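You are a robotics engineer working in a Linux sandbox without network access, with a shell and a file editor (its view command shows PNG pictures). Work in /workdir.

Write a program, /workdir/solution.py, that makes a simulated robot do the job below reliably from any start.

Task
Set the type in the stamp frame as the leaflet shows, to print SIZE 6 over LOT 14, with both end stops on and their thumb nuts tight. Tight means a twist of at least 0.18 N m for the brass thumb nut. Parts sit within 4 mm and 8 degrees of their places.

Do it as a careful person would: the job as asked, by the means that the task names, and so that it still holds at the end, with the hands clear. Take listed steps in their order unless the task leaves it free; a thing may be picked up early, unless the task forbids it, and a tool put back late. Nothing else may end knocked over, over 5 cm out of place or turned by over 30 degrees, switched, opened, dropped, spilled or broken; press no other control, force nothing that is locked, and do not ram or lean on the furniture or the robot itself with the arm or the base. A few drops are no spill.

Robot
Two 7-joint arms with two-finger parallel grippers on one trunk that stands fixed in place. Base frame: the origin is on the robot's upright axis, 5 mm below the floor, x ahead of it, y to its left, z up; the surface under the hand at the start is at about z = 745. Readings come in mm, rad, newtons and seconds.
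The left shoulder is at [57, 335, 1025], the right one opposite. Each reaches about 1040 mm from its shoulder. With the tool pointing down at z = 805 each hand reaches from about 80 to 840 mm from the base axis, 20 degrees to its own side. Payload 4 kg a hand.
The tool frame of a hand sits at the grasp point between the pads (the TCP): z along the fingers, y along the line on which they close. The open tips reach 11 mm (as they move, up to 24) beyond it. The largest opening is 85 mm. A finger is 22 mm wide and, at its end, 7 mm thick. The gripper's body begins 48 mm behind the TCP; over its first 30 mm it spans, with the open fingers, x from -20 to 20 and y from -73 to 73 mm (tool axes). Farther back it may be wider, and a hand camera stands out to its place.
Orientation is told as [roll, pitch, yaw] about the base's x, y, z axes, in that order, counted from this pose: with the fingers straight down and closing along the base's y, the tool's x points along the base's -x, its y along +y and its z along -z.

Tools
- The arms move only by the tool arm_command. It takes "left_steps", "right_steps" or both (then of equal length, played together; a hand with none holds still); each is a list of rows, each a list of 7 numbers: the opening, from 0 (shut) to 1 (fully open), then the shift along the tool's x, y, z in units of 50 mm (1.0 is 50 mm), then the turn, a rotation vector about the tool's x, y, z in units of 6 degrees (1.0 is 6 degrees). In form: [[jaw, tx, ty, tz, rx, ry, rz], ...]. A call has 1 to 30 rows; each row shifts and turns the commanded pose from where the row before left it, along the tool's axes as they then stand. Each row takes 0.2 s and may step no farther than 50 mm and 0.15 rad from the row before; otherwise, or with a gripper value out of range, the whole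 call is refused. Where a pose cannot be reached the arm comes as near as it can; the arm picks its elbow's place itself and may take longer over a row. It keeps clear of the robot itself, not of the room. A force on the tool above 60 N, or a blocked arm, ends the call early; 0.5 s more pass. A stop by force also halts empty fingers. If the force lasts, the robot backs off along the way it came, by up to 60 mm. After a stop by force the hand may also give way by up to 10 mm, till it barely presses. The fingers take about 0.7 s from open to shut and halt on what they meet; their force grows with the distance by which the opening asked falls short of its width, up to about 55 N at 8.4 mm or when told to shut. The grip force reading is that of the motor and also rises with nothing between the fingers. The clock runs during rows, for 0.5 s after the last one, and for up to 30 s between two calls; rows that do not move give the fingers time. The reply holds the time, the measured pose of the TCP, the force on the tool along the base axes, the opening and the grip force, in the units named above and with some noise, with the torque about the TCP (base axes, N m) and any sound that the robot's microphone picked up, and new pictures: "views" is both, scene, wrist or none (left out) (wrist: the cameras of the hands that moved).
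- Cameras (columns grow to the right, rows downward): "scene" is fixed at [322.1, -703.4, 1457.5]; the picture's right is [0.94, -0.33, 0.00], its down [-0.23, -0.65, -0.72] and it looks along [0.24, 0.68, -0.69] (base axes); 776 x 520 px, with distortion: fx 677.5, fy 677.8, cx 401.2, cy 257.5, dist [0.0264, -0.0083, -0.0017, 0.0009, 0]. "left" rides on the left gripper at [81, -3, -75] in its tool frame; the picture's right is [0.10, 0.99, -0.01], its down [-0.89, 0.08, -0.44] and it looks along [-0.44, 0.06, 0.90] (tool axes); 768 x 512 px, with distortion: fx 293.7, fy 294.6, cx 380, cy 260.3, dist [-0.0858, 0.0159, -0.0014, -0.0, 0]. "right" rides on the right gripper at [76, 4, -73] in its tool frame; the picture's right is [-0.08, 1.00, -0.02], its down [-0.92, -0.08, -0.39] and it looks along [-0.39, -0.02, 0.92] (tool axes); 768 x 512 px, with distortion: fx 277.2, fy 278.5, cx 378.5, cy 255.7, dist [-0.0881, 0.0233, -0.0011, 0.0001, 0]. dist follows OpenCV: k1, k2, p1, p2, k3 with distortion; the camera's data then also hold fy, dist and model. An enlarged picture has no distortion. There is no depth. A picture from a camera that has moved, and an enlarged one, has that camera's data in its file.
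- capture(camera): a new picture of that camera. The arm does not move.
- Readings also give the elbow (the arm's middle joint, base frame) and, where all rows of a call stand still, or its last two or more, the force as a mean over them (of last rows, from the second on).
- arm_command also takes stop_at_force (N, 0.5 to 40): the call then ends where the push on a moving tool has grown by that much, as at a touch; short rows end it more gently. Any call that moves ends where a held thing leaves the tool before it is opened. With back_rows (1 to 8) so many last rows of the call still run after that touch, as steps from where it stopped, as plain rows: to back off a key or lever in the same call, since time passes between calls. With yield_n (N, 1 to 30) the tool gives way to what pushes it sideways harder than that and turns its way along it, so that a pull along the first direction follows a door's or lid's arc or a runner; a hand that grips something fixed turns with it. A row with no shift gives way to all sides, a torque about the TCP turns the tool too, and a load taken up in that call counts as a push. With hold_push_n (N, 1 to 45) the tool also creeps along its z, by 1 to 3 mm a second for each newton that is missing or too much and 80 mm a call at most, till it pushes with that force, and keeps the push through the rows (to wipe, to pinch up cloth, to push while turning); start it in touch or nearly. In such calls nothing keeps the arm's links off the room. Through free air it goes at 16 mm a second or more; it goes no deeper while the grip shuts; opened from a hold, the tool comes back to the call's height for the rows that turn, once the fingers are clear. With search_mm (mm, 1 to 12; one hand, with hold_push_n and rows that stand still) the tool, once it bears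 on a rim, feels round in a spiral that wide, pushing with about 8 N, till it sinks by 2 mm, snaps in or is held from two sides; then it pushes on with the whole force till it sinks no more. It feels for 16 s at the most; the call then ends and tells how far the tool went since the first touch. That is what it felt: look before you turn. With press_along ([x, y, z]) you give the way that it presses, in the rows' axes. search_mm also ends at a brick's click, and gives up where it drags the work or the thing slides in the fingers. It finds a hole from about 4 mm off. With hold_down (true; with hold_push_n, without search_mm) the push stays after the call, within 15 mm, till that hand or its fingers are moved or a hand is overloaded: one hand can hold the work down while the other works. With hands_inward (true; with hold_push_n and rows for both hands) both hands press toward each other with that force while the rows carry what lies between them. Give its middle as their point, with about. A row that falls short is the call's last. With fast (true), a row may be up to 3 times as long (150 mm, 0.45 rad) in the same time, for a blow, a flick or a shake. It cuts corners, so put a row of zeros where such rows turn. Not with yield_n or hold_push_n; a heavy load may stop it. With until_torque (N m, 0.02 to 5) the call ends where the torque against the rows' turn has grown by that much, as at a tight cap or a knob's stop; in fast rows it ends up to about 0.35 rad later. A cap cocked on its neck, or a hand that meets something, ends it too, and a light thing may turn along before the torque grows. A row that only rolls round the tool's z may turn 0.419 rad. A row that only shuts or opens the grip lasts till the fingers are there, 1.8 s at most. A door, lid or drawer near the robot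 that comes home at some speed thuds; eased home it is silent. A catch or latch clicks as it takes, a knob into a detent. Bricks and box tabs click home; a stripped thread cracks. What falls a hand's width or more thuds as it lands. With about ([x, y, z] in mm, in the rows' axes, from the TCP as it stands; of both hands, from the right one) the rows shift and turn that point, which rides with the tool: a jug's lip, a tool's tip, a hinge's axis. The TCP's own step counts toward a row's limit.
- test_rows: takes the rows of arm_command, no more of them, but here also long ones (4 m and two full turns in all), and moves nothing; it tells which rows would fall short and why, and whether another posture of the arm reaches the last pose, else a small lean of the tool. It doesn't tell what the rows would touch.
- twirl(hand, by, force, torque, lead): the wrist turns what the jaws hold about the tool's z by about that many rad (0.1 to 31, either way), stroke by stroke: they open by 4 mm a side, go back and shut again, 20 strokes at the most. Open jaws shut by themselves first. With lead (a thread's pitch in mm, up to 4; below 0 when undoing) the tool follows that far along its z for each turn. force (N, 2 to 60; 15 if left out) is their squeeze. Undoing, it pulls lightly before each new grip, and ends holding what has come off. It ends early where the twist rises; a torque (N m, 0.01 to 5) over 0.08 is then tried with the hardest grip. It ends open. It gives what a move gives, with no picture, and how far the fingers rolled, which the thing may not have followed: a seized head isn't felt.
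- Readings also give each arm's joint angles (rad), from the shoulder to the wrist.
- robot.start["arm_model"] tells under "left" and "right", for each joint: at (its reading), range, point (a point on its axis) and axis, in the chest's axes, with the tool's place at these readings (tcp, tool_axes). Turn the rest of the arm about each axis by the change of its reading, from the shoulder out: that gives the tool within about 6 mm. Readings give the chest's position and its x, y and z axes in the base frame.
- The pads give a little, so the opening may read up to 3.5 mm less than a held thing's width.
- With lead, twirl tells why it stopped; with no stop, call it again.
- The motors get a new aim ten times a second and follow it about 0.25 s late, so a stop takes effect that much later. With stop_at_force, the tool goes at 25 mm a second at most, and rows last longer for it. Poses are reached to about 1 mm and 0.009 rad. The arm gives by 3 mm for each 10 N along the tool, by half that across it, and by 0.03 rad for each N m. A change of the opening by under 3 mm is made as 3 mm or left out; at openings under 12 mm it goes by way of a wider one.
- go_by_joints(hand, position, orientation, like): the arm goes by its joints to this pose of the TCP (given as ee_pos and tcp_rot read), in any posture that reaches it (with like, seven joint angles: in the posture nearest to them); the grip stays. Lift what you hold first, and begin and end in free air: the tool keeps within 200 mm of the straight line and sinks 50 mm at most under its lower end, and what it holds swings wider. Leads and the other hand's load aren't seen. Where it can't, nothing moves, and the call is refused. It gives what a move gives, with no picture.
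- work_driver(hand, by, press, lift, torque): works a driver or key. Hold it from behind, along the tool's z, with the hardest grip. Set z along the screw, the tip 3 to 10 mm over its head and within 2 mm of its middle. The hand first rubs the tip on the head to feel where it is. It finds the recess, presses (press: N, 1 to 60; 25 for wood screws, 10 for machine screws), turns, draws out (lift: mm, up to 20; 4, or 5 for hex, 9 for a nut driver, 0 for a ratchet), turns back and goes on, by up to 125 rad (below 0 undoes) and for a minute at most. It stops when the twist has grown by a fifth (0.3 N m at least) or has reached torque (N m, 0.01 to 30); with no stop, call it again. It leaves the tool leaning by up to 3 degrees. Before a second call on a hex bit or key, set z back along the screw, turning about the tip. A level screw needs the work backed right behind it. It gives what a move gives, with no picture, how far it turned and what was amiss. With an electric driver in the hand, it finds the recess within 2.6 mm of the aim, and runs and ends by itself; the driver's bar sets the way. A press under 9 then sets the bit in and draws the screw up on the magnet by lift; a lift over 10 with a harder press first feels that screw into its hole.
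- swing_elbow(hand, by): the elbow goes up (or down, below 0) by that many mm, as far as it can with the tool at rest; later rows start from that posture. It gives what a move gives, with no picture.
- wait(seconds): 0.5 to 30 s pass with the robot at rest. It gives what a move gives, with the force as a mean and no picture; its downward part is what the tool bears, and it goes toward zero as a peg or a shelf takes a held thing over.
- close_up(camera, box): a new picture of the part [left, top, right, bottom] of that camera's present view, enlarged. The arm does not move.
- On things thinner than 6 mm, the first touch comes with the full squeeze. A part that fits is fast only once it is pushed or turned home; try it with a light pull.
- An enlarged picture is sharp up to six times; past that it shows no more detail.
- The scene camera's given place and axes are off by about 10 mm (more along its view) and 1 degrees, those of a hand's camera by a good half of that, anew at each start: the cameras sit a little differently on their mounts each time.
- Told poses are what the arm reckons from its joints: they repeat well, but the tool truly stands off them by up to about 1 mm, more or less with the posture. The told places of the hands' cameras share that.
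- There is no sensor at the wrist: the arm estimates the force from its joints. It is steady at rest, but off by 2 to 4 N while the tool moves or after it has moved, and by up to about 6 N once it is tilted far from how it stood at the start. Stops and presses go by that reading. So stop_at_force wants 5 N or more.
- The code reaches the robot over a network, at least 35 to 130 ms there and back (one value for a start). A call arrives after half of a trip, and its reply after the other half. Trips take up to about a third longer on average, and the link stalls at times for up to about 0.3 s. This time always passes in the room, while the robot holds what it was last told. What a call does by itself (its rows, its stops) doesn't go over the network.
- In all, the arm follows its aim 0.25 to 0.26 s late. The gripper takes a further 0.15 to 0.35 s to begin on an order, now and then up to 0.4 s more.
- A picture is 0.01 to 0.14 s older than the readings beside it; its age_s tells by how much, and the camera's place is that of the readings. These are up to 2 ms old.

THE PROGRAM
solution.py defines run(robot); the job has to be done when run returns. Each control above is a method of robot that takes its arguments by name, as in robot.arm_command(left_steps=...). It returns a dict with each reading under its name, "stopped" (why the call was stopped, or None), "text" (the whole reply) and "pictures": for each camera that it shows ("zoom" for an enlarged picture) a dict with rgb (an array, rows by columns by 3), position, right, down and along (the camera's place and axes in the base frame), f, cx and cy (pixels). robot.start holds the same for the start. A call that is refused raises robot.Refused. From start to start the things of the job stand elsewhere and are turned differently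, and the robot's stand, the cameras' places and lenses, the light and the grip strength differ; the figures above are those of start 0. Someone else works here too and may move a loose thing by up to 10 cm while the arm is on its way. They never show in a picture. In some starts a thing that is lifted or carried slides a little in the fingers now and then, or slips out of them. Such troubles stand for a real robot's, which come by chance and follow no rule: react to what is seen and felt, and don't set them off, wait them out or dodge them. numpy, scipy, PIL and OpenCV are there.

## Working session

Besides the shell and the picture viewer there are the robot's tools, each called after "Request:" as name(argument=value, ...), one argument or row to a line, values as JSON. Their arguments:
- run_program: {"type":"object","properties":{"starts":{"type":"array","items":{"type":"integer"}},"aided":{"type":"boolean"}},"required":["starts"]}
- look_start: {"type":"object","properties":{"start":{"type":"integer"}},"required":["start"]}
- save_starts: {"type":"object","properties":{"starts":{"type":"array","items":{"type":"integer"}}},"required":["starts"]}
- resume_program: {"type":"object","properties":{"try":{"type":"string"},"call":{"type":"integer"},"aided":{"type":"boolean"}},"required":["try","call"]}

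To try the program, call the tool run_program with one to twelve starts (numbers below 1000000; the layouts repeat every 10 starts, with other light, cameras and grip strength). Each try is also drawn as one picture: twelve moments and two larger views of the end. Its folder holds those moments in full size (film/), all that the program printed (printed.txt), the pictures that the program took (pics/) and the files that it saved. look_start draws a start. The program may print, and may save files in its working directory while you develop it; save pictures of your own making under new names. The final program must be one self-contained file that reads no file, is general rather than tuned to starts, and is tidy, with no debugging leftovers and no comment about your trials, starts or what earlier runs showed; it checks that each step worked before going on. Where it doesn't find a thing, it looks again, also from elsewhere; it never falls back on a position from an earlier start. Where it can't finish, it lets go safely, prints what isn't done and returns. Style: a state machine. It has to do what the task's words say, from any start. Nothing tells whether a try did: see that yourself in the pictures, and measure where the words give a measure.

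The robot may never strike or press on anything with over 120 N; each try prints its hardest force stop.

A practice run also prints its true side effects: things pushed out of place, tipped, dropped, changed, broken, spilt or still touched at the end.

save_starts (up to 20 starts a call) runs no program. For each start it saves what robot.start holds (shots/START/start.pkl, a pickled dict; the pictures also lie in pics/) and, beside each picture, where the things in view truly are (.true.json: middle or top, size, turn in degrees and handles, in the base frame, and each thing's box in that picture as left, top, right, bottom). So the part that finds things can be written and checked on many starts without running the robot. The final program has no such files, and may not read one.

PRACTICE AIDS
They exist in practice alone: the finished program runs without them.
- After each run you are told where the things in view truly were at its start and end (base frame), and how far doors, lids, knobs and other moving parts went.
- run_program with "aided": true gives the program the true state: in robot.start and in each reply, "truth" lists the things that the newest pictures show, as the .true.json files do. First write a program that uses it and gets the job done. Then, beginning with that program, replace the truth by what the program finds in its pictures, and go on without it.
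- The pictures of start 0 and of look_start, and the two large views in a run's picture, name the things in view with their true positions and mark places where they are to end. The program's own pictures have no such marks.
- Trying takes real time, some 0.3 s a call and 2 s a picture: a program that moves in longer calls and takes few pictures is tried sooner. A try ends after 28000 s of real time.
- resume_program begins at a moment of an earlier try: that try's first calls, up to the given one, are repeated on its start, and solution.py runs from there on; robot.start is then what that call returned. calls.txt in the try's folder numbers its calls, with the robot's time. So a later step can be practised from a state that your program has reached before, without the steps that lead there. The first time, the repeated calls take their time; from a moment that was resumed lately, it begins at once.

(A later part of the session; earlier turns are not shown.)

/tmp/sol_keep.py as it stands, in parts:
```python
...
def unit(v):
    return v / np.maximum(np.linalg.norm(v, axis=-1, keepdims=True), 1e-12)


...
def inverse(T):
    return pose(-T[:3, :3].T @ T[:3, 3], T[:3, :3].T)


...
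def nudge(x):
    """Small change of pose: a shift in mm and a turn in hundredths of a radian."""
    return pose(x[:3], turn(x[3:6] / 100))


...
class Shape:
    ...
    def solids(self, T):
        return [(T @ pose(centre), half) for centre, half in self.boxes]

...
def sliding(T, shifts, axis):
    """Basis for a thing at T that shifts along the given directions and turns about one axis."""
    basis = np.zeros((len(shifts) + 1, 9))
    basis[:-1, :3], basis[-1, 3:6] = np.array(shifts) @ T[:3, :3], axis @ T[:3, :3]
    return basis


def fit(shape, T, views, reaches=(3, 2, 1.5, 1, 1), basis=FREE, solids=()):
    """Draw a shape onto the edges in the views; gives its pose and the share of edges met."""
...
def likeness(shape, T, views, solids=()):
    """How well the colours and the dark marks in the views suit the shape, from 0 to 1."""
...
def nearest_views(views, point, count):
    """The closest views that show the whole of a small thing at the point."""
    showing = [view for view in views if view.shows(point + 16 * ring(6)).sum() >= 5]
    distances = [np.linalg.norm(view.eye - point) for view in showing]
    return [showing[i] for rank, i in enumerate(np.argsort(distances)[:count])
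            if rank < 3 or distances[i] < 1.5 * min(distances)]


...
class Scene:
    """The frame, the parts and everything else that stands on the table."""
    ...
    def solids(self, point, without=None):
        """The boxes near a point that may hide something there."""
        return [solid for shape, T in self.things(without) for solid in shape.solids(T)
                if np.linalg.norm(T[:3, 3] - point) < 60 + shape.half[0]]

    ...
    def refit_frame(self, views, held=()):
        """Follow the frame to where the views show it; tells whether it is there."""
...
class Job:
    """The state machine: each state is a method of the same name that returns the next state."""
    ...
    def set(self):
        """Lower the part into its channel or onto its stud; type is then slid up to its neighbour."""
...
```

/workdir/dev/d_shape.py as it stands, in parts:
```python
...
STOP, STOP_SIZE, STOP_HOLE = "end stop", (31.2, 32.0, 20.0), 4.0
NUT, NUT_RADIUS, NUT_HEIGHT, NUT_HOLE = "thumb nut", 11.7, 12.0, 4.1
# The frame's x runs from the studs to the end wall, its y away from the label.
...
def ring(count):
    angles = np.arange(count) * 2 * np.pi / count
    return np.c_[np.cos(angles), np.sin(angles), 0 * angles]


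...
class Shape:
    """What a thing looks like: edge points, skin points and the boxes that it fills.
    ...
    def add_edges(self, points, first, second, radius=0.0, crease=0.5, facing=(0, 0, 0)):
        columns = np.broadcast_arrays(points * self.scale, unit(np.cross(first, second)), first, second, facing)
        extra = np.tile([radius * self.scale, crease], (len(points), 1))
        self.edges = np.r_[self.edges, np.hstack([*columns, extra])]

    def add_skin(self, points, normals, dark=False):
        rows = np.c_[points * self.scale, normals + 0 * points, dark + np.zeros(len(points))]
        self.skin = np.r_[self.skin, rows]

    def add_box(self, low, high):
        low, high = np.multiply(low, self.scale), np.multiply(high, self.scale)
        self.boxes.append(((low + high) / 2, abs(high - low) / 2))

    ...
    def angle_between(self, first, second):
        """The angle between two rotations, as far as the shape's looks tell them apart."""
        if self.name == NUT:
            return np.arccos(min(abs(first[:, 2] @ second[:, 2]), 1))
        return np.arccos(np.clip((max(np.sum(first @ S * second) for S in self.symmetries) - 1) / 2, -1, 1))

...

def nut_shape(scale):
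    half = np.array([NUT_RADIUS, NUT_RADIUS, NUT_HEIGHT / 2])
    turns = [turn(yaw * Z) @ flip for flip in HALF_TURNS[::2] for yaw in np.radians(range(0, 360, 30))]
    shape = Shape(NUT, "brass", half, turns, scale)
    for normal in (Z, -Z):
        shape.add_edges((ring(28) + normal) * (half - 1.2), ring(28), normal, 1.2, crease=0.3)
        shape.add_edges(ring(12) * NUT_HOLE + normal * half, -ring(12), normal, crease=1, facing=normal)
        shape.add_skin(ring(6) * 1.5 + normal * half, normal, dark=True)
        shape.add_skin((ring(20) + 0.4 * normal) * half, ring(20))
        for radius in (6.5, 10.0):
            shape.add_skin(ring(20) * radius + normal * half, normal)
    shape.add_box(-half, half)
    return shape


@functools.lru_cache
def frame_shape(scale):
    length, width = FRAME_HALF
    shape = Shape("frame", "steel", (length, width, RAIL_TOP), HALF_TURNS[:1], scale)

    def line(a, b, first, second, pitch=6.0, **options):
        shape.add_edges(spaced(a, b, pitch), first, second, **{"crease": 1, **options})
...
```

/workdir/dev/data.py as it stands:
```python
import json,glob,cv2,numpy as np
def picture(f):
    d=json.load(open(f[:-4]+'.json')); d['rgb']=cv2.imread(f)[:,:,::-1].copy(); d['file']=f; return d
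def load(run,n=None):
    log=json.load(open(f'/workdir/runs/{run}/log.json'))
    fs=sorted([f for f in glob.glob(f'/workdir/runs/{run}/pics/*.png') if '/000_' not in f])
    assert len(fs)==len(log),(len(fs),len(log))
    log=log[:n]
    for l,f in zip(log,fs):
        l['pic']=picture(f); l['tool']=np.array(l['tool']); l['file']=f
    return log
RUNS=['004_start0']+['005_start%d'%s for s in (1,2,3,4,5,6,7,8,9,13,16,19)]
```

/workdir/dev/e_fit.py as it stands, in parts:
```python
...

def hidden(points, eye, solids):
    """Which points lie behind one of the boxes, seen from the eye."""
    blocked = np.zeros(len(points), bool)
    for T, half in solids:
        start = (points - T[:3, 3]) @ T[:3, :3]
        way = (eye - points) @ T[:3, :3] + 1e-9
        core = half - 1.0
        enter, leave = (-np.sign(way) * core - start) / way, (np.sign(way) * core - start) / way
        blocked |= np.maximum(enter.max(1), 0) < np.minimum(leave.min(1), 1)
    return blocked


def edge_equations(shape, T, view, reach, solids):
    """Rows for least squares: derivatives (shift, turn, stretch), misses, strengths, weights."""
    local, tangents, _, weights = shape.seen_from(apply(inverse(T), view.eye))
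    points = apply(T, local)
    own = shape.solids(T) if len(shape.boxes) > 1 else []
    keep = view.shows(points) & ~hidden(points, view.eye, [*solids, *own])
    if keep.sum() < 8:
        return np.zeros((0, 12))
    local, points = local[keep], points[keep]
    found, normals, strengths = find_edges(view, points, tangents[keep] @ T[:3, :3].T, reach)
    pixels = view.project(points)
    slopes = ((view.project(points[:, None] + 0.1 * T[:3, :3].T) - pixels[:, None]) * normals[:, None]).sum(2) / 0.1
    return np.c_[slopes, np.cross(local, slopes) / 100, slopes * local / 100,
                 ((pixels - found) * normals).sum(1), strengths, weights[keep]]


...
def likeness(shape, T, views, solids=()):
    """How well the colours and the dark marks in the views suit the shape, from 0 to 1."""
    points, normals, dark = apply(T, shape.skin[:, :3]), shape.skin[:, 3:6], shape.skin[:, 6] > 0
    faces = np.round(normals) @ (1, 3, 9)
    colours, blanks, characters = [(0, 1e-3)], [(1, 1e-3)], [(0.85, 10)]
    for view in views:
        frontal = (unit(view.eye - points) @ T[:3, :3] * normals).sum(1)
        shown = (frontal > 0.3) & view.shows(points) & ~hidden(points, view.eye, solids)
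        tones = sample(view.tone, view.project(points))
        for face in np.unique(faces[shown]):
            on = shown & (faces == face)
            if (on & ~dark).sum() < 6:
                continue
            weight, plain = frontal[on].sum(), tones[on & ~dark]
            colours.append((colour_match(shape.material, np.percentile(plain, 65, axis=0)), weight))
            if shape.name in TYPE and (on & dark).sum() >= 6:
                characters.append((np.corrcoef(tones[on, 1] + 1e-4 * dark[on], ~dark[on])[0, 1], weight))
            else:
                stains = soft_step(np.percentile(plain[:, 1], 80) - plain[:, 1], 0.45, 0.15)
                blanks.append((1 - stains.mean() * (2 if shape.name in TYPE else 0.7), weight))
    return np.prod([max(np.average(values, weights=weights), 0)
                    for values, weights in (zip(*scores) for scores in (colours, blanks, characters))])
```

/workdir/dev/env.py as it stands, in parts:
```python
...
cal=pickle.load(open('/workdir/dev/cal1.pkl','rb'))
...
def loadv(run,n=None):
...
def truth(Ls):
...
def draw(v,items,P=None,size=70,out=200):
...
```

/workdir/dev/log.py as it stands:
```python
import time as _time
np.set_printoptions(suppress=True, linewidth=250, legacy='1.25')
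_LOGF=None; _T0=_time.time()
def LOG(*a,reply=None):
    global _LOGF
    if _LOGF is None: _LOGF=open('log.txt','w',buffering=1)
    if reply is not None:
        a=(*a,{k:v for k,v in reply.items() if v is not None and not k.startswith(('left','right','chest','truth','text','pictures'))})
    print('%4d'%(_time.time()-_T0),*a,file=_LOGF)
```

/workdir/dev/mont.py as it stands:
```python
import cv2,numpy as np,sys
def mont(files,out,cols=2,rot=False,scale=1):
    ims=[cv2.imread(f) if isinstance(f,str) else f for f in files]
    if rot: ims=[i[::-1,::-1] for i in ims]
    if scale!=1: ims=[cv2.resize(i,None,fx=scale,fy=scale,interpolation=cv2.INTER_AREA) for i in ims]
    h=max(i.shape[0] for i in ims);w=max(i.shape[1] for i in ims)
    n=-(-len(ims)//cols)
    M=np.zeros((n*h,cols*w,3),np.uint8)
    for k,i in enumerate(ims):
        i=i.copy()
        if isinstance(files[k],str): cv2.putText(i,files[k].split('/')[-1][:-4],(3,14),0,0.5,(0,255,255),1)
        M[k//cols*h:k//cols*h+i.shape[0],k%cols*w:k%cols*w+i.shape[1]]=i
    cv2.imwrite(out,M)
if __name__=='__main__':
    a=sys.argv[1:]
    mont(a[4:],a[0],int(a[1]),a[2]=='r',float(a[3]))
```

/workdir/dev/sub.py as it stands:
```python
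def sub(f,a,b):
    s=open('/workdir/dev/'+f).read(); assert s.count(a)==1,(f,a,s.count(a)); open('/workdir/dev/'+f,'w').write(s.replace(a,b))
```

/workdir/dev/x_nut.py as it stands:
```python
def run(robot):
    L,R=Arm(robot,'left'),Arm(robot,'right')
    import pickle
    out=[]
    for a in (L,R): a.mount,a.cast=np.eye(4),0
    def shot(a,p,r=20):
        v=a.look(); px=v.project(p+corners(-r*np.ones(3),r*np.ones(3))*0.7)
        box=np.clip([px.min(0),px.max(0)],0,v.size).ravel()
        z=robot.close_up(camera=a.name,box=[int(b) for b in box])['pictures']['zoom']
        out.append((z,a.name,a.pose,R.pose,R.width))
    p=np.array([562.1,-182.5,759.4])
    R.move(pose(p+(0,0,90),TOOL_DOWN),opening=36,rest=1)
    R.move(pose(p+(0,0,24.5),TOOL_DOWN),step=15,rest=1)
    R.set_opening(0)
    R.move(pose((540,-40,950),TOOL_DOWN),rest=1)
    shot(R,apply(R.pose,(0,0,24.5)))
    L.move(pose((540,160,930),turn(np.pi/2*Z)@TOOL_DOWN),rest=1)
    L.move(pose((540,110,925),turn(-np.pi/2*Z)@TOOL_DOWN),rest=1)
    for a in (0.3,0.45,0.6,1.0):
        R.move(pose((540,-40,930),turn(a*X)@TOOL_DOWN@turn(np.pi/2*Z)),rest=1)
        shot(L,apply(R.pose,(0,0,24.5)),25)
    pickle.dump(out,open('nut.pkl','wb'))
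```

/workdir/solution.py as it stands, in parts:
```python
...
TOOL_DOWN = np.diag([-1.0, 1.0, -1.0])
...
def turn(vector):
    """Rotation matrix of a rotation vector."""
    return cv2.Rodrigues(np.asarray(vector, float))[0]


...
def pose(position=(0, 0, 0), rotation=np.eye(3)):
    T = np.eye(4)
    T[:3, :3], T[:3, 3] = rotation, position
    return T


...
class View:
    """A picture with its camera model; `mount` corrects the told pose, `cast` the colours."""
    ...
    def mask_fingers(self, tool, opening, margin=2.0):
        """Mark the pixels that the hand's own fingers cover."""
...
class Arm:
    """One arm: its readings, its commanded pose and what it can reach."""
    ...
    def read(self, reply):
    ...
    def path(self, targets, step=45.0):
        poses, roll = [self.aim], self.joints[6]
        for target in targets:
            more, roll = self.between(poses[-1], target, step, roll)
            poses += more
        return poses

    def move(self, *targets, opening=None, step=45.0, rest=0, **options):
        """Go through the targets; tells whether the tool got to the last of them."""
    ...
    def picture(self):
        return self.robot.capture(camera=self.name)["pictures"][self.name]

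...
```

View /workdir/v/a.png

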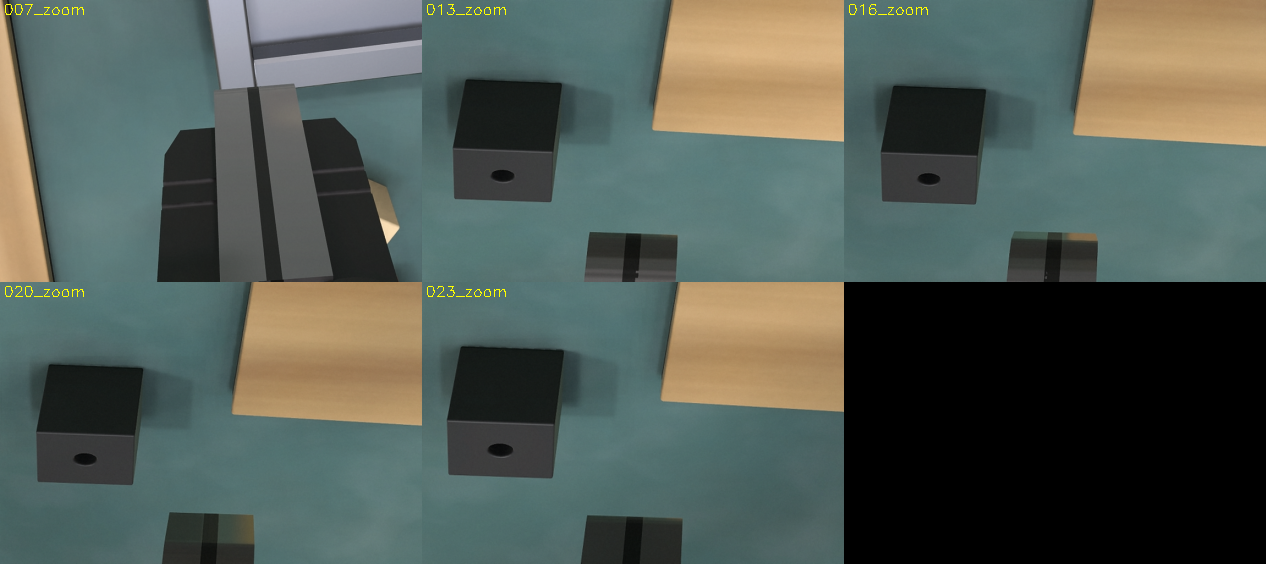

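```bash
cd /workdir && sed -n 4p runs/012_start0/log.txt; cat runs/012_start0/printed.txt; ls runs/012_start0/pics/*.png runs/012_start0/film;  python dev/mont.py v/a.png 2 n 0.8 runs/012_start0/pics/006_right.png runs/012_start0/pics/012_left.png
```

```text
   4   mv r 6 [540. -40. 950.] err [  4.1 -26.9 -32.1] 0.002 F [ 0.4 -0.5  1.3] w 0.0 q [0.435, 1.22, 2.335]  {'stopped': 'stopped in row 5 (right hand): the held thing left the tool; the commanded pose is now the measured one', 't': 6.8, 'stopped in row 5 (right hand)': 'the held thing left the tool; the commanded pose is now the measured one'}
runs/012_start0/pics/000_left.png
runs/012_start0/pics/000_right.png
runs/012_start0/pics/000_scene.png
runs/012_start0/pics/006_right.png
runs/012_start0/pics/007_zoom.png
runs/012_start0/pics/012_left.png
runs/012_start0/pics/013_zoom.png
runs/012_start0/pics/015_left.png
runs/012_start0/pics/016_zoom.png
runs/012_start0/pics/019_left.png
runs/012_start0/pics/020_zoom.png
runs/012_start0/pics/022_left.png
runs/012_start0/pics/023_zoom.png

runs/012_start0/film:
00_0s.png
01_0s.png
02_5s.png
03_5s.png
04_5s.png
05_15s.png
06_15s.png
07_21s.png
08_21s.png
09_21s.png
10_23s.png
11_23s.png
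```

View /workdir/runs/012_start0/film.png

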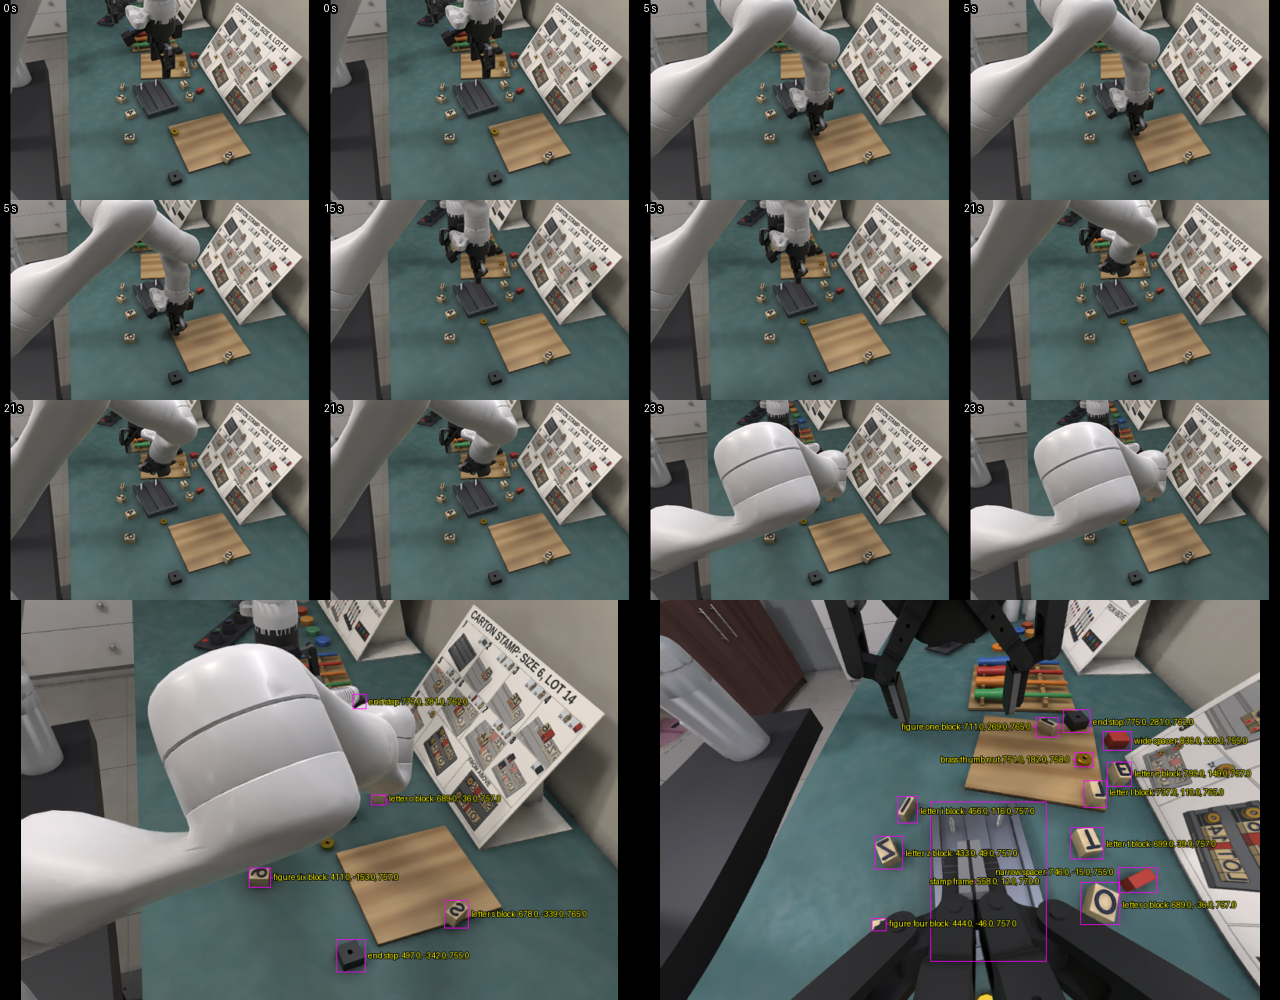

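```bash
cd /workdir && python - <<'E'
exec(open('/workdir/dev/sub.py').read())
s=open('dev/x_nut.py').read().replace('24.5','20.0').replace("L.move(pose((540,110,925),turn(-np.pi/2*Z)@TOOL_DOWN),rest=1)","L.move(pose((540,70,925),turn(-0.55*X)@turn(-np.pi/2*Z)@TOOL_DOWN),rest=1)").replace("(0.3,0.45,0.6,1.0)","(-0.4,0.0,0.15,0.3,0.6,1.0)")
open('dev/x_nut.py','w').write(s)
E
cat dev/a_*.py dev/log.py dev/[b-d]_*.py dev/x_nut.py > solution.py
```

```text
(no output)
```

Request:
run_program(
  starts=[0],
  aided=true,
)

```text
start 0: the program ran to its end; ended at 27 s after 26 calls; force stops 0; side effects: stamp nut1 is still touched; picture: runs/013_start0/film.png
truly, at the start (base frame, mm): stamp frame middle [558.0, 12.0, 770.0], turned -88.0 degrees; letter s block middle [678.0, -339.0, 765.0], turned 113.0 degrees; letter i block middle [456.0, 116.0, 757.0], turned 155.0 degrees; letter z block middle [433.0, 49.0, 757.0], turned 27.0 degrees; letter e block middle [799.0, 149.0, 757.0], turned 173.0 degrees; wide spacer middle [836.0, 228.0, 755.0], turned 87.0 degrees; figure six block middle [411.0, -153.0, 757.0], turned 68.0 degrees; letter l block middle [737.0, 110.0, 765.0], turned -10.0 degrees; letter o block middle [689.0, -36.0, 757.0], turned 147.0 degrees; letter t block middle [699.0, 39.0, 757.0], turned -177.0 degrees; narrow spacer middle [746.0, -15.0, 755.0], turned 106.0 degrees; figure one block middle [711.0, 269.0, 765.0], turned 42.0 degrees; figure four block middle [444.0, -46.0, 757.0], turned -81.0 degrees; end stop middle [775.0, 281.0, 762.0], turned 8.0 degrees; end stop middle [497.0, -342.0, 755.0], turned -90.0 degrees; brass thumb nut middle [751.0, 182.0, 758.0], turned -99.0 degrees
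truly, at the end (base frame, mm): stamp frame middle [558.0, 12.0, 770.0], turned -88.0 degrees; letter s block middle [678.0, -339.0, 765.0], turned 113.0 degrees; letter i block middle [456.0, 116.0, 757.0], turned 155.0 degrees; letter z block middle [433.0, 49.0, 757.0], turned 27.0 degrees; letter e block middle [799.0, 149.0, 757.0], turned 173.0 degrees; wide spacer middle [836.0, 228.0, 755.0], turned 87.0 degrees; figure six block middle [411.0, -153.0, 757.0], turned 68.0 degrees; letter l block middle [737.0, 110.0, 765.0], turned -10.0 degrees; letter o block middle [689.0, -36.0, 757.0], turned 147.0 degrees; letter t block middle [699.0, 39.0, 757.0], turned -177.0 degrees; narrow spacer middle [746.0, -15.0, 755.0], turned 106.0 degrees; figure one block middle [711.0, 269.0, 765.0], turned 42.0 degrees; figure four block middle [444.0, -46.0, 757.0], turned -81.0 degrees; end stop middle [775.0, 281.0, 762.0], turned 8.0 degrees; end stop middle [497.0, -342.0, 755.0], turned -90.0 degrees; brass thumb nut middle [751.0, 182.0, 758.0], turned -99.0 degrees
```

```bash
cd /workdir && cut -c1-150 runs/013_start0/log.txt; python dev/mont.py v/a.png 3 n 0.55 runs/013_start0/pics/*zoom*.png
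```

```text
   1   mv r 6 [ 562.1 -182.5  849.4] err [-0.2  0.4 -0.9] 0.004 F [ 0.3  0.3 -0.2] w 36.0 q [0.478, 1.011, 2.485]  {'t': 1.8}
   2   mv r 6 [ 562.1 -182.5  779.4] err [-0.1  0.4 -0.5] 0.004 F [0.2 0.5 0.1] w 36.0 q [0.546, 0.86, 2.433]  {'t': 3.6}
   3   mv r 2 [ 562.1 -182.5  779.4] err [-0.1  0.3 -0.3] 0.004 F [0.4 0.3 0.3] w 23.9 q [0.546, 0.86, 2.433]  {'t': 5.2}
   5   mv r 6 [540. -40. 950.] err [-0.5  0.6 -0.4] 0.002 F [0.4 0.4 0.6] w 23.9 q [0.421, 1.323, 2.313]  {'t': 7.0}
   9   mv l 12 [540. 160. 930.] err [-0.1 -0.1  0. ] 0.002 F [-0.3 -0.3  0.8] w 85.1 q [0.372, 1.162, 0.935]  {'t': 10.3}
  14   mv l 23 [540.  70. 925.] err [-0.3  0.   0.5] 0.005 F [ 0.6  0.6 -0.5] w 85.1 q [-0.623, 0.909, -1.407]  {'t': 15.5}
  18   mv r 13 [540. -40. 930.] err [ 0.4 -0.2  2.5] 0.029 F [-2.6 -3.6  3.5] w 23.9 q [0.372, 1.576, 0.792]  {'t': 18.7}
  21   mv r 4 [540. -40. 930.] err [-0.3  0.5  0.2] 0.004 F [ 0.5  0.7 -1.2] w 23.9 q [0.182, 1.223, 0.899]  {'t': 20.4}
  24   mv r 3 [540. -40. 930.] err [-0.3  0.3  0. ] 0.006 F [ 1.5  0.8 -0.2] w 23.9 q [0.084, 1.093, 0.995]  {'t': 21.9}
  27   mv r 3 [540. -40. 930.] err [0.2 0.4 0.5] 0.004 F [0.6 1.1 1.5] w 23.9 q [-0.044, 0.965, 1.131]  {'t': 23.3}
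  29   mv r 4 [540. -40. 930.] err [0.4 0.  0. ] 0.002 F [-0.6 -0.1  0.4] w 23.9 q [-0.274, 0.782, 1.433]  {'t': 24.9}
  32   mv r 4 [540. -40. 930.] err [-0.2  0.5 -0.5] 0.006 F [0.4 1.8 3.5] w 23.9 q [-0.475, 0.625, 1.824]  {'t': 26.6}
```

View /workdir/v/a.png

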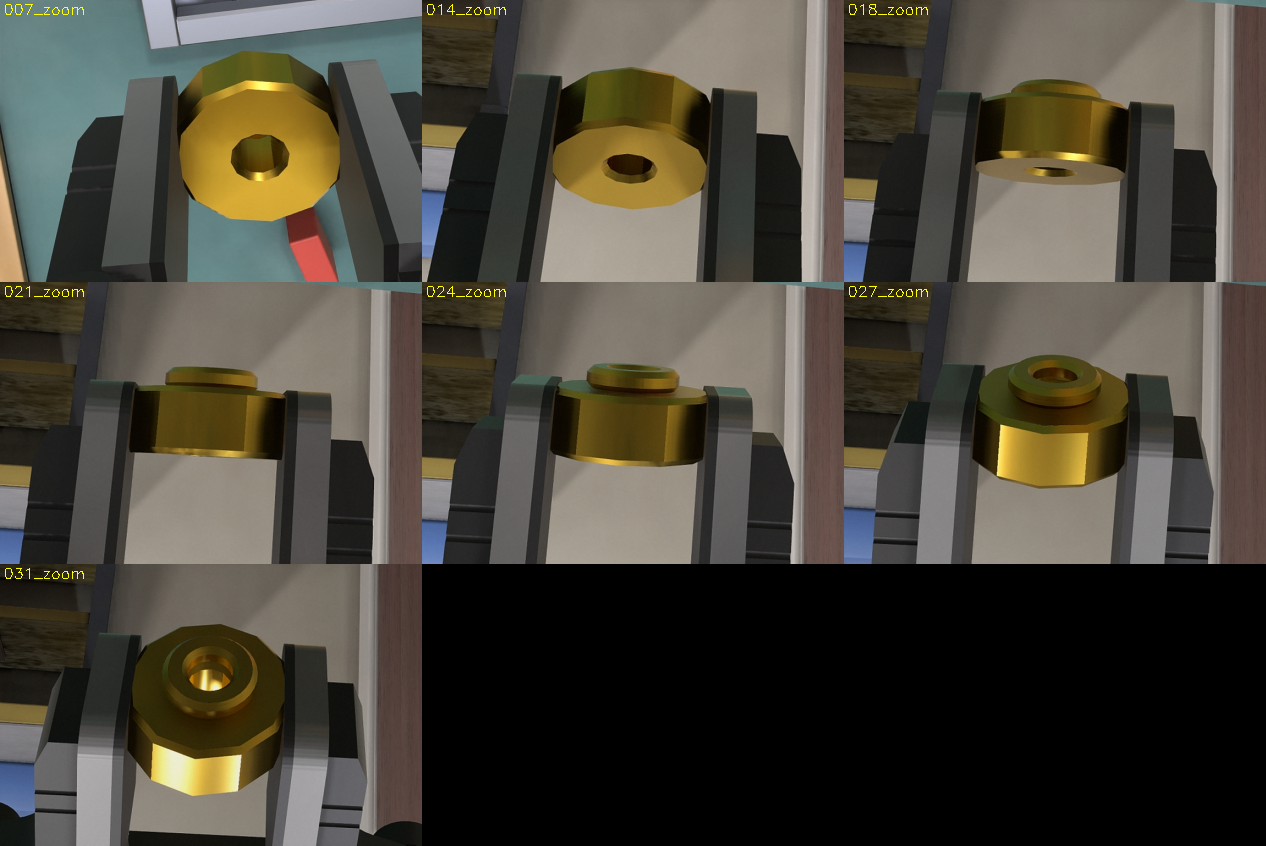

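```bash
cd /workdir && grep -E "held|SET" runs/011_start0/log.txt | cut -c1-110 | awk '/SET/{printf "\n%s %s",$3,$4; next}{sub(/abs.*/,""); $1="";$2=""; printf " |%s",$0}'; python dev/mont.py v/a.png 2 n 0.85 runs/013_start0/pics/007_zoom.png runs/013_start0/pics/021_zoom.png
```

```text
S  |  0.79 0.89 [-1.1 0.9 0.9] [-0.004 0.032 0.005] |  0.77 0.88 [ 0.8 -0.4 -0.4] [0.01 0. 0.008]
I  |  0.8 0.91 [-0.7 0.2 0.2] [ 0. 0.036 -0.004] |  0.77 0.87 [-0.7 0.1 0.8] [-0.004 0.006 -0.003]
Z  |  0.74 0.86 [-0.2 0.6 0.3] [-0.042 0.026 -0.028] |  0.72 0.85 [-0.3 -0.2 0.3] [-0.034 0.004 -0.025]
E  |  0.78 0.86 [-0.7 -0.2 1.2] [ 0.002 0.026 -0.003] |  0.77 0.87 [-0.1 0.1 -0.1] [ 0.008 -0.007 0.009] |  0.64 0.99 [-0.3 -0.3 0.7] [0.003 0.006 0.002]
wide spacer |  0.79 0.99 [-0.7 -0.5 1.5] [-0.001 -0.015 -0.007] |  0.75 0.98 [ 0.5 0.1 -0.6] [0.004 0.009 0.002]
6  |  0.74 0.91 [0.1 0.6 0.5] [-0.011 0.028 -0.002] |  0.71 0.91 [-0.2 -0.3 0.3] [-0.006 -0.006 -0.008]
L  |  0.74 0.91 [-0.8 -1. -0.4] [0.015 0.009 0.005] |  0.73 0.92 [ 0.5 0.3 -0.2] [0.033 0.001 0.016]
O  |  0.75 0.9 [-0.6 -0.7 0.2] [ 0.011 0.003 -0.004] |  0.74 0.91 [ 0.4 -0. -0.3] [0.01 0.001 0.003]
T  |  0.78 0.91 [-0.3 -0.7 -0.5] [-0.029 0.025 -0.014] |  0.77 0.91 [ 0.1 -0. -0.7] [-0.033 -0.003 -0.015]
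narrow spacer |  0.82 0.97 [-0.9 0.1 1.2] [ 0.001 0.025 -0.007] |  0.82 0.97 [ 0.5 -0.2 0.4] [ 0.005 -0.031 -0.004]
1  |  0.76 0.92 [-1.8 -0.2 3.7] [-0.012 -0.017 -0.013] |  0.74 0.92 [ 0.2 -0.1 0.3] [-0.012 0.002 -0.013]
1  |  0.79 0.93 [-0.5 -0.3 1.4] [-0.009 0.001 -0.01 ] |  0.77 0.93 [-0.3 -0.1 -0.3] [-0.013 0.005 -0.013]
4  |  0.71 0.91 [-0.1 0.5 1.9] [-0.005 -0.01 -0.013] |  0.7 0.91 [-0.1 -0.2 -0.1] [-0.008 0.005 -0.011]
end stop |  0.73 0.9 [-0.9 -1. 1. ] [ 0.013 -0.004 -0.003] |  0.73 0.9 [-0.1 0.3 0.3] [ 0.007 -0.001 0.008]
end stop |  0.58 0.95 [-0.2 -0.5 0.6] [ 0.002 0.001 -0.001] |  0.59 0.94 [-0.3 0.1 -0.1] [-0.004 -0.001 -0.008]
thumb nut |  0.66 0.92 [-0.6 0.3 0.5] [-0.015 -0.032 -0.003] |  0.68 0.92 [ 0.2 0.1 -0.5] [-0.013 0.014 -0.003]
thumb nut |  0.71 0.88 [-3.4 0.1 4.7] [ 0.007 -0.039 0. ] |  0.71 0.88 [-0.9 -0.1 1.3] [ 0.009 -0.019 0. ]
```

View /workdir/v/a.png

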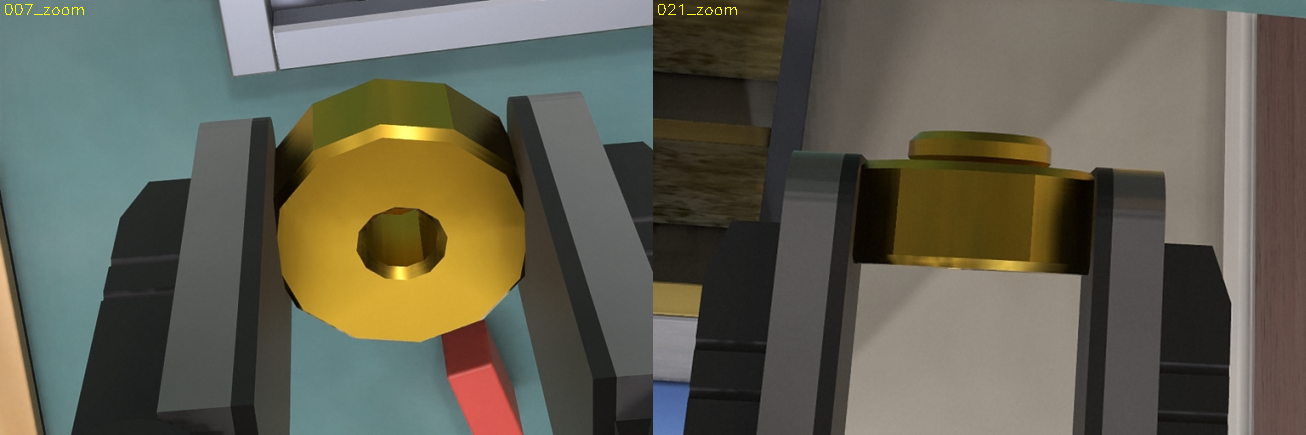

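```bash
cd /workdir && cat > dev/z_dev.py <<'E'

# dev recorder
import pickle as _pk, io as _io, os as _os
_N=[0]; _JOB=[None]; _BIG={}
_view_of=Arm.view_of
def _vo(self,picture,tool):
    v=_view_of(self,picture,tool); v.meta=(picture['_id'],self.mount,self.cast,tool,self.width,self.name); return v
Arm.view_of=_vo
def _plain(o,seen):
    if isinstance(o,View): return ('@view',o.meta)
    if isinstance(o,Shape): return ('@shape',o.name,o.scale)
    if isinstance(o,np.ndarray) and o.size>200:
        if id(o) not in _BIG: _BIG[id(o)]=o; _pk.dump(('big',id(o),o),open('rec.pkl','ab'))
        return ('@big',id(o))
    if type(o) in (Job,Scene,Part,Plan,Arm):
        if id(o) in seen: return ('@ref',id(o))
        seen.add(id(o))
        return ('@obj',type(o).__name__,id(o),{k:_plain(v,seen) for k,v in vars(o).items() if k!='robot'})
    if isinstance(o,(list,tuple)): return [_plain(v,seen) for v in o]
    return o
def _rec(cls,name):
    f=getattr(cls,name)
    def g(self,*a,**k):
        seen=set(); _pk.dump((name,_N[0],_plain([_JOB[0],self if cls is not Planner else None,a],seen),k),open('rec.pkl','ab'))
        return f(self,*a,**k)
    setattr(cls,name,g)
for _c,_ns in ((Job,'see_held confirm'),(Scene,'refit refit_frame find_parts'),(Planner,'plan')):
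    for _n in _ns.split(): _rec(_c,_n)
class _Rob:
    def __init__(s,r): s._r=r
    def __getattr__(s,n):
        f=getattr(s._r,n)
        if n not in ('capture','close_up'): return f
        def g(**k):
            r=f(**k)
            for p in r['pictures'].values(): p['_id']=_N[0]
            if 'truth' in r: _pk.dump(('truth',_N[0],r['truth']),open('rec.pkl','ab'))
            _N[0]+=1
            return r
        return g
def run(robot):
    _JOB[0]=Job(_Rob(robot))
    try: (globals().get('experiment') or Job.run)(_JOB[0])
    except Exception:
        import traceback; LOG(traceback.format_exc()); raise
E
cat > dev/build.sh <<'E'
cd /workdir; cat dev/a_*.py dev/log.py dev/[b-k]_*.py dev/z_dev.py $1 > solution.py; python -c "import ast;ast.parse(open('solution.py').read())"
E
cat >> dev/env.py <<'E'
shapes_for=functools.lru_cache(shapes_for)
class Rec:
    def __init__(s,run):
        s.run=run=glob.glob('/workdir/runs/'+run)[0]
        s.fs=sorted([f for f in glob.glob(run+'/pics/*.png') if '/000_' not in f],key=lambda f:int(os.path.basename(f).split('_')[0]))
        s.big,s.calls,s.truth={},[],{}
        f=open(run+'/rec.pkl','rb')
        while True:
            try: r=pickle.load(f)
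            except EOFError: break
            if r[0]=='big': s.big[r[1]]=r[2]
            elif r[0]=='truth': s.truth[r[1]]=r[2]
            else: s.calls.append(r)
    def live(s,o,seen):
        if isinstance(o,list): return [s.live(v,seen) for v in o]
        if not isinstance(o,tuple): return o
        if o[0]=='@view':
            n,mount,cast,tool,w,hand=o[1]; v=View(picture(s.fs[n]),mount,cast); v.mask_fingers(tool,w); v.n,v.tool,v.w,v.hand=n,tool,w,hand; return v
        if o[0]=='@shape': return shapes_for(o[2])[o[1]]
        if o[0]=='@big': return s.big[o[1]]
        if o[0]=='@ref': return seen[o[1]]
        x=seen[o[2]]=object.__new__(globals()[o[1]])
        for k,v in o[3].items(): x.__dict__[k]=s.live(v,seen)
        return x
    def each(s,name,lo=0,hi=1e9):
        for c in s.calls:
            if c[0]==name and lo<=c[1]<=hi:
                job,me,args=s.live(c[2],{}); yield c[1],job,args
def verbose():
    global LOG
    def LOG(*a,**k): print(*a)
E
sed -i "s/print('%4d'%(_time.time()-_T0),/print('%4d #%d'%(_time.time()-_T0,_N[0]),/" dev/log.py
df -h /workdir | tail -1; du -sh runs/011_start0
```

```text
/dev/vda        252G  2.1G   80G   3% /
86M	runs/011_start0
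```

```bash
cd /workdir && python - <<'E'
exec(open('/workdir/dev/sub.py').read())
sub('d_shape.py','NUT, NUT_RADIUS, NUT_HEIGHT, NUT_HOLE = "thumb nut", 11.7, 12.0, 4.1','NUT, NUT_RADIUS, NUT_HEIGHT, NUT_HOLE, NUT_CHAMFER = "thumb nut", 11.7, 12.0, 4.0, 0.6\nHUB_RADIUS, HUB_HEIGHT = 7.0, 3.0')
s=open('dev/d_shape.py').read()
a=s.index('def nut_shape'); b=s.index('@functools.lru_cache\ndef frame_shape')
s=s[:a]+'''def nut_shape(scale):
    """A twelve-sided head, taken as round, with a hub under it."""
    half = np.array([NUT_RADIUS, NUT_RADIUS, NUT_HEIGHT / 2])
    shape = Shape(NUT, "brass", half, [turn(yaw * Z) for yaw in np.radians(range(0, 360, 30))], scale)
    top, shoulder, rim = half * Z, (HUB_HEIGHT - half) * Z, ring(28)
    for normal, face in ((Z, top), (-Z, shoulder)):
        slant = unit(rim + normal)
        shape.add_edges(rim * (NUT_RADIUS - NUT_CHAMFER) + face, slant, normal, crease=1)
        shape.add_edges(rim * NUT_RADIUS + face - NUT_CHAMFER * normal, rim, slant, crease=0)
        shape.add_edges(ring(12) * NUT_HOLE + normal * half, -ring(12), normal, crease=1, facing=normal)
        shape.add_skin(ring(6) * 1.5 + normal * half, normal, dark=True)
        shape.add_skin(ring(20) * 5.3 + normal * half, normal)
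        shape.add_skin(ring(20) * 9.5 + face, normal)
    shape.add_edges(ring(16) * (HUB_RADIUS - NUT_CHAMFER) + NUT_CHAMFER * Z - top, ring(16), -Z, NUT_CHAMFER, 1, -Z)
    for level in (-0.1, 0.6):
        shape.add_skin(ring(20) * NUT_RADIUS + level * top, ring(20))
    shape.add_box(-half, half)
    return shape


'''+s[b:]
open('dev/d_shape.py','w').write(s)
sub('d_shape.py','return np.arccos(min(abs(first[:, 2] @ second[:, 2]), 1))','return np.arccos(np.clip(first[:, 2] @ second[:, 2], -1, 1))')
E
cat > /tmp/t.py <<'E'
exec(open('dev/env.py').read())
sh=nut_shape(1.023); ims=[]
L=loadv('004_start0'); 
l=[l for l in L if l['hand']=='right'][0]; C=inverse(l['tool'])@l['v'].told
for f,w,z in (('011_start0/pics/445_right',23.6,22.4),('011_start0/pics/447_right',23.6,22.4),('013_start0/pics/006_right',23.9,19.7),('013_start0/pics/007_zoom',23.9,19.7)):
    v=View(picture('runs/'+f+'.png'),nudge(cal['004_start0','right']))
    if 'zoom' not in f: tool=v.told@inverse(C)
    v.mask_fingers(tool,w)
    for s in (0,5):
        T=tool@pose((-0.63*s,0,z+0.78*s),TOOL_DOWN)
        T,share=fit(sh,T,[v],(2,1.5,1,1),sliding(T,tool[:3,:3].T,tool[:3,1]))
        print(f,share,(inverse(tool)@T)[:3,2:].T.round(3).tolist())
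    ims.append(draw(v,[(sh,T)],T[:3,3],50,320))
mont(ims,'v/a.png',4)
E
python /tmp/t.py
```

```text
011_start0/pics/445_right 0.8892201645269332 [[0.008, -0.0, -1.0], [-0.165, 0.11, 23.453]]
011_start0/pics/445_right 0.8899475639228667 [[0.025, -0.0, -1.0], [-0.878, 0.091, 24.291]]
011_start0/pics/447_right 0.9028824171980088 [[0.003, -0.0, -1.0], [0.205, 0.144, 23.033]]
011_start0/pics/447_right 0.9006711302077419 [[0.019, -0.0, -1.0], [-0.484, 0.117, 23.847]]
013_start0/pics/006_right 0.9128777060662128 [[0.022, -0.0, -1.0], [0.825, 0.244, 19.788]]
013_start0/pics/006_right 0.9091238486873084 [[0.037, -0.0, -0.999], [0.108, 0.219, 20.612]]
013_start0/pics/007_zoom 0.958332738949384 [[0.005, -0.0, -1.0], [1.491, 0.058, 18.997]]
013_start0/pics/007_zoom 0.9516050014164178 [[0.019, -0.0, -1.0], [0.804, 0.058, 19.778]]
```

View /workdir/v/a.png

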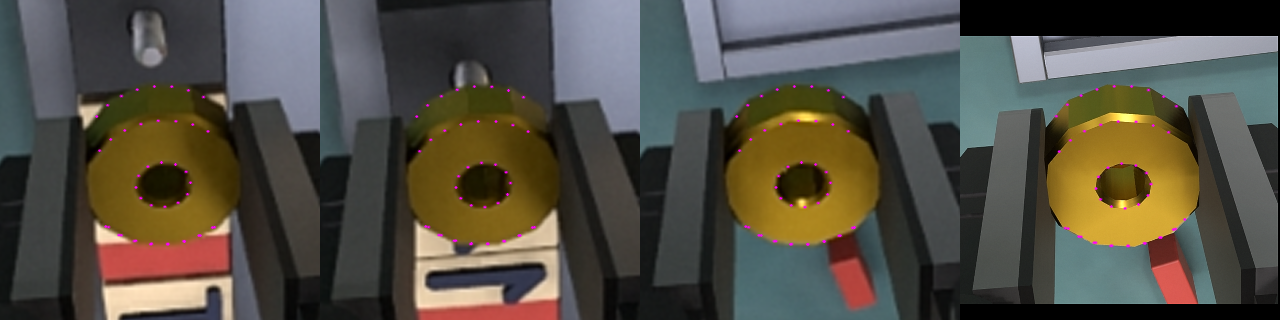

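```bash
cd /workdir && cat > /tmp/t.py <<'E'
exec(open('dev/env.py').read())
L=loadv('004_start0'); 
l=[l for l in L if l['hand']=='right'][0]; C=inverse(l['tool'])@l['v'].told
vs=[]
for n in (457,459,461,463,466):
    v=View(picture(f'runs/011_start0/pics/{n}_right.png'),nudge(cal['004_start0','right'])); v.mask_fingers(v.told@inverse(C),85); v.n=n; vs.append(v)
sc=Scene(pose((558.4,12.2,744.4),turn(np.radians(-88)*Z)),1.023)
for p in sc.parts[:15]: p.pose=sc.frame_pose@p.seat; p.seated=True;p.lost=False
sc.refit_frame(vs)
ims=[]
for p in sc.parts[:12]:
    so=sc.solids(p.pose[:3,3],p)
    print(p.shape.name,[v.n for v in nearest_views(vs,p.pose[:3,3],3)],[(round(unit(v.eye-p.pose[:3,3])[2],2),round(likeness(p.shape,p.pose,[v],so),2)) for v in vs])
p=sc.parts[3]
mont([draw(v,[(p.shape,p.pose)],p.pose[:3,3],60,250) for v in vs],'v/a.png',5)
E
python /tmp/t.py
```

```text
S [466, 463, 461] [(0.8, 0.8), (0.44, 0.75), (0.71, 0.88), (0.84, 0.35), (0.84, 0.87)]
I [466, 463, 461] [(0.81, 0.83), (0.45, 0.89), (0.73, 0.92), (0.85, 0.55), (0.81, 0.74)]
Z [463, 466, 461] [(0.82, 0.91), (0.46, 0.78), (0.76, 0.91), (0.86, 0.38), (0.77, 0.42)]
E [463, 466, 457] [(0.82, 0.9), (0.47, 0.8), (0.79, 0.87), (0.86, 0.54), (0.73, 0.94)]
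wide spacer [463, 466, 457] [(0.82, 0.76), (0.48, 0.85), (0.83, 0.85), (0.85, 0.81), (0.68, 0.85)]
6 [463, 466, 461] [(0.81, 0.89), (0.48, 0.82), (0.87, 0.05), (0.82, 0.36), (0.63, 0.81)]
L [466, 463, 457] [(0.9, 0.96), (0.51, 0.88), (0.72, 0.9), (0.69, 0.61), (0.93, 0.53)]
O [466, 463, 457] [(0.92, 0.96), (0.54, 0.81), (0.76, 0.93), (0.7, 0.75), (0.87, 0.95)]
T [466, 463, 457] [(0.93, 0.95), (0.56, 0.69), (0.8, 0.91), (0.7, 0.55), (0.8, 0.88)]
narrow spacer [466, 463, 457] [(0.94, 0.85), (0.57, 0.84), (0.84, 0.85), (0.7, 0.83), (0.75, 0.85)]
1 [466, 457, 463] [(0.93, 0.92), (0.58, 0.75), (0.86, 0.94), (0.69, 0.44), (0.71, 0.73)]
4 [466, 457, 463] [(0.92, 0.93), (0.59, 0.84), (0.9, 0.77), (0.68, 0.73), (0.66, 0.88)]
```

View /workdir/v/a.png

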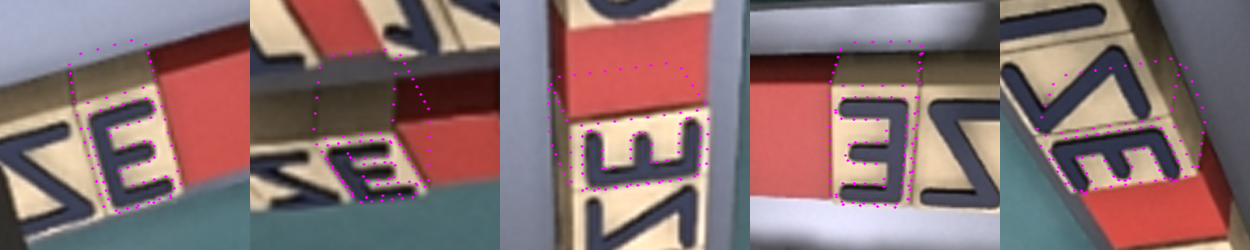

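```bash
cd /workdir && python - <<'E'
exec(open('/workdir/dev/sub.py').read())
sub('e_fit.py','''def hidden(points, eye, solids):
    """Which points lie behind one of the boxes, seen from the eye."""''','''def hidden(points, eye, solids, margin):
    """Which points lie behind one of the boxes, grown by the margin, seen from the eye."""''')
sub('e_fit.py','core = half - 1.0','core = half + margin')
sub('e_fit.py','[*solids, *own])','[*solids, *own], -1.0)')
sub('e_fit.py','~hidden(points, view.eye, solids)','~hidden(points, view.eye, solids, 1.0)')
E
python /tmp/t.py
```

```text
S [466, 463, 461] [(0.8, 0.8), (0.44, 0.71), (0.71, 0.89), (0.84, 0.59), (0.84, 0.91)]
I [466, 463, 461] [(0.81, 0.0), (0.45, 0.87), (0.73, 0.91), (0.85, 0.7), (0.81, 0.82)]
Z [463, 466, 461] [(0.82, 0.9), (0.46, 0.77), (0.76, 0.91), (0.86, 0.73), (0.77, 0.59)]
E [463, 466, 457] [(0.82, 0.9), (0.47, 0.8), (0.79, 0.93), (0.86, 0.86), (0.73, 0.94)]
wide spacer [463, 466, 457] [(0.82, 0.84), (0.48, 0.85), (0.83, 0.85), (0.85, 0.84), (0.68, 0.85)]
6 [463, 466, 461] [(0.81, 0.88), (0.48, 0.82), (0.87, 0.91), (0.82, 0.68), (0.63, 0.87)]
L [466, 463, 457] [(0.9, 0.96), (0.51, 0.88), (0.72, 0.89), (0.69, 0.69), (0.93, 0.86)]
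O [466, 463, 457] [(0.92, 0.96), (0.54, 0.8), (0.76, 0.93), (0.7, 0.78), (0.87, 0.95)]
T [466, 463, 457] [(0.93, 0.95), (0.56, 0.8), (0.8, 0.95), (0.7, 0.7), (0.8, 0.88)]
narrow spacer [466, 463, 457] [(0.94, 0.85), (0.57, 0.84), (0.84, 0.85), (0.7, 0.83), (0.75, 0.85)]
1 [466, 457, 463] [(0.93, 0.92), (0.58, 0.74), (0.86, 0.93), (0.69, 0.37), (0.71, 0.8)]
4 [466, 457, 463] [(0.92, 0.93), (0.59, 0.84), (0.9, 0.89), (0.68, 0.73), (0.66, 0.88)]
```

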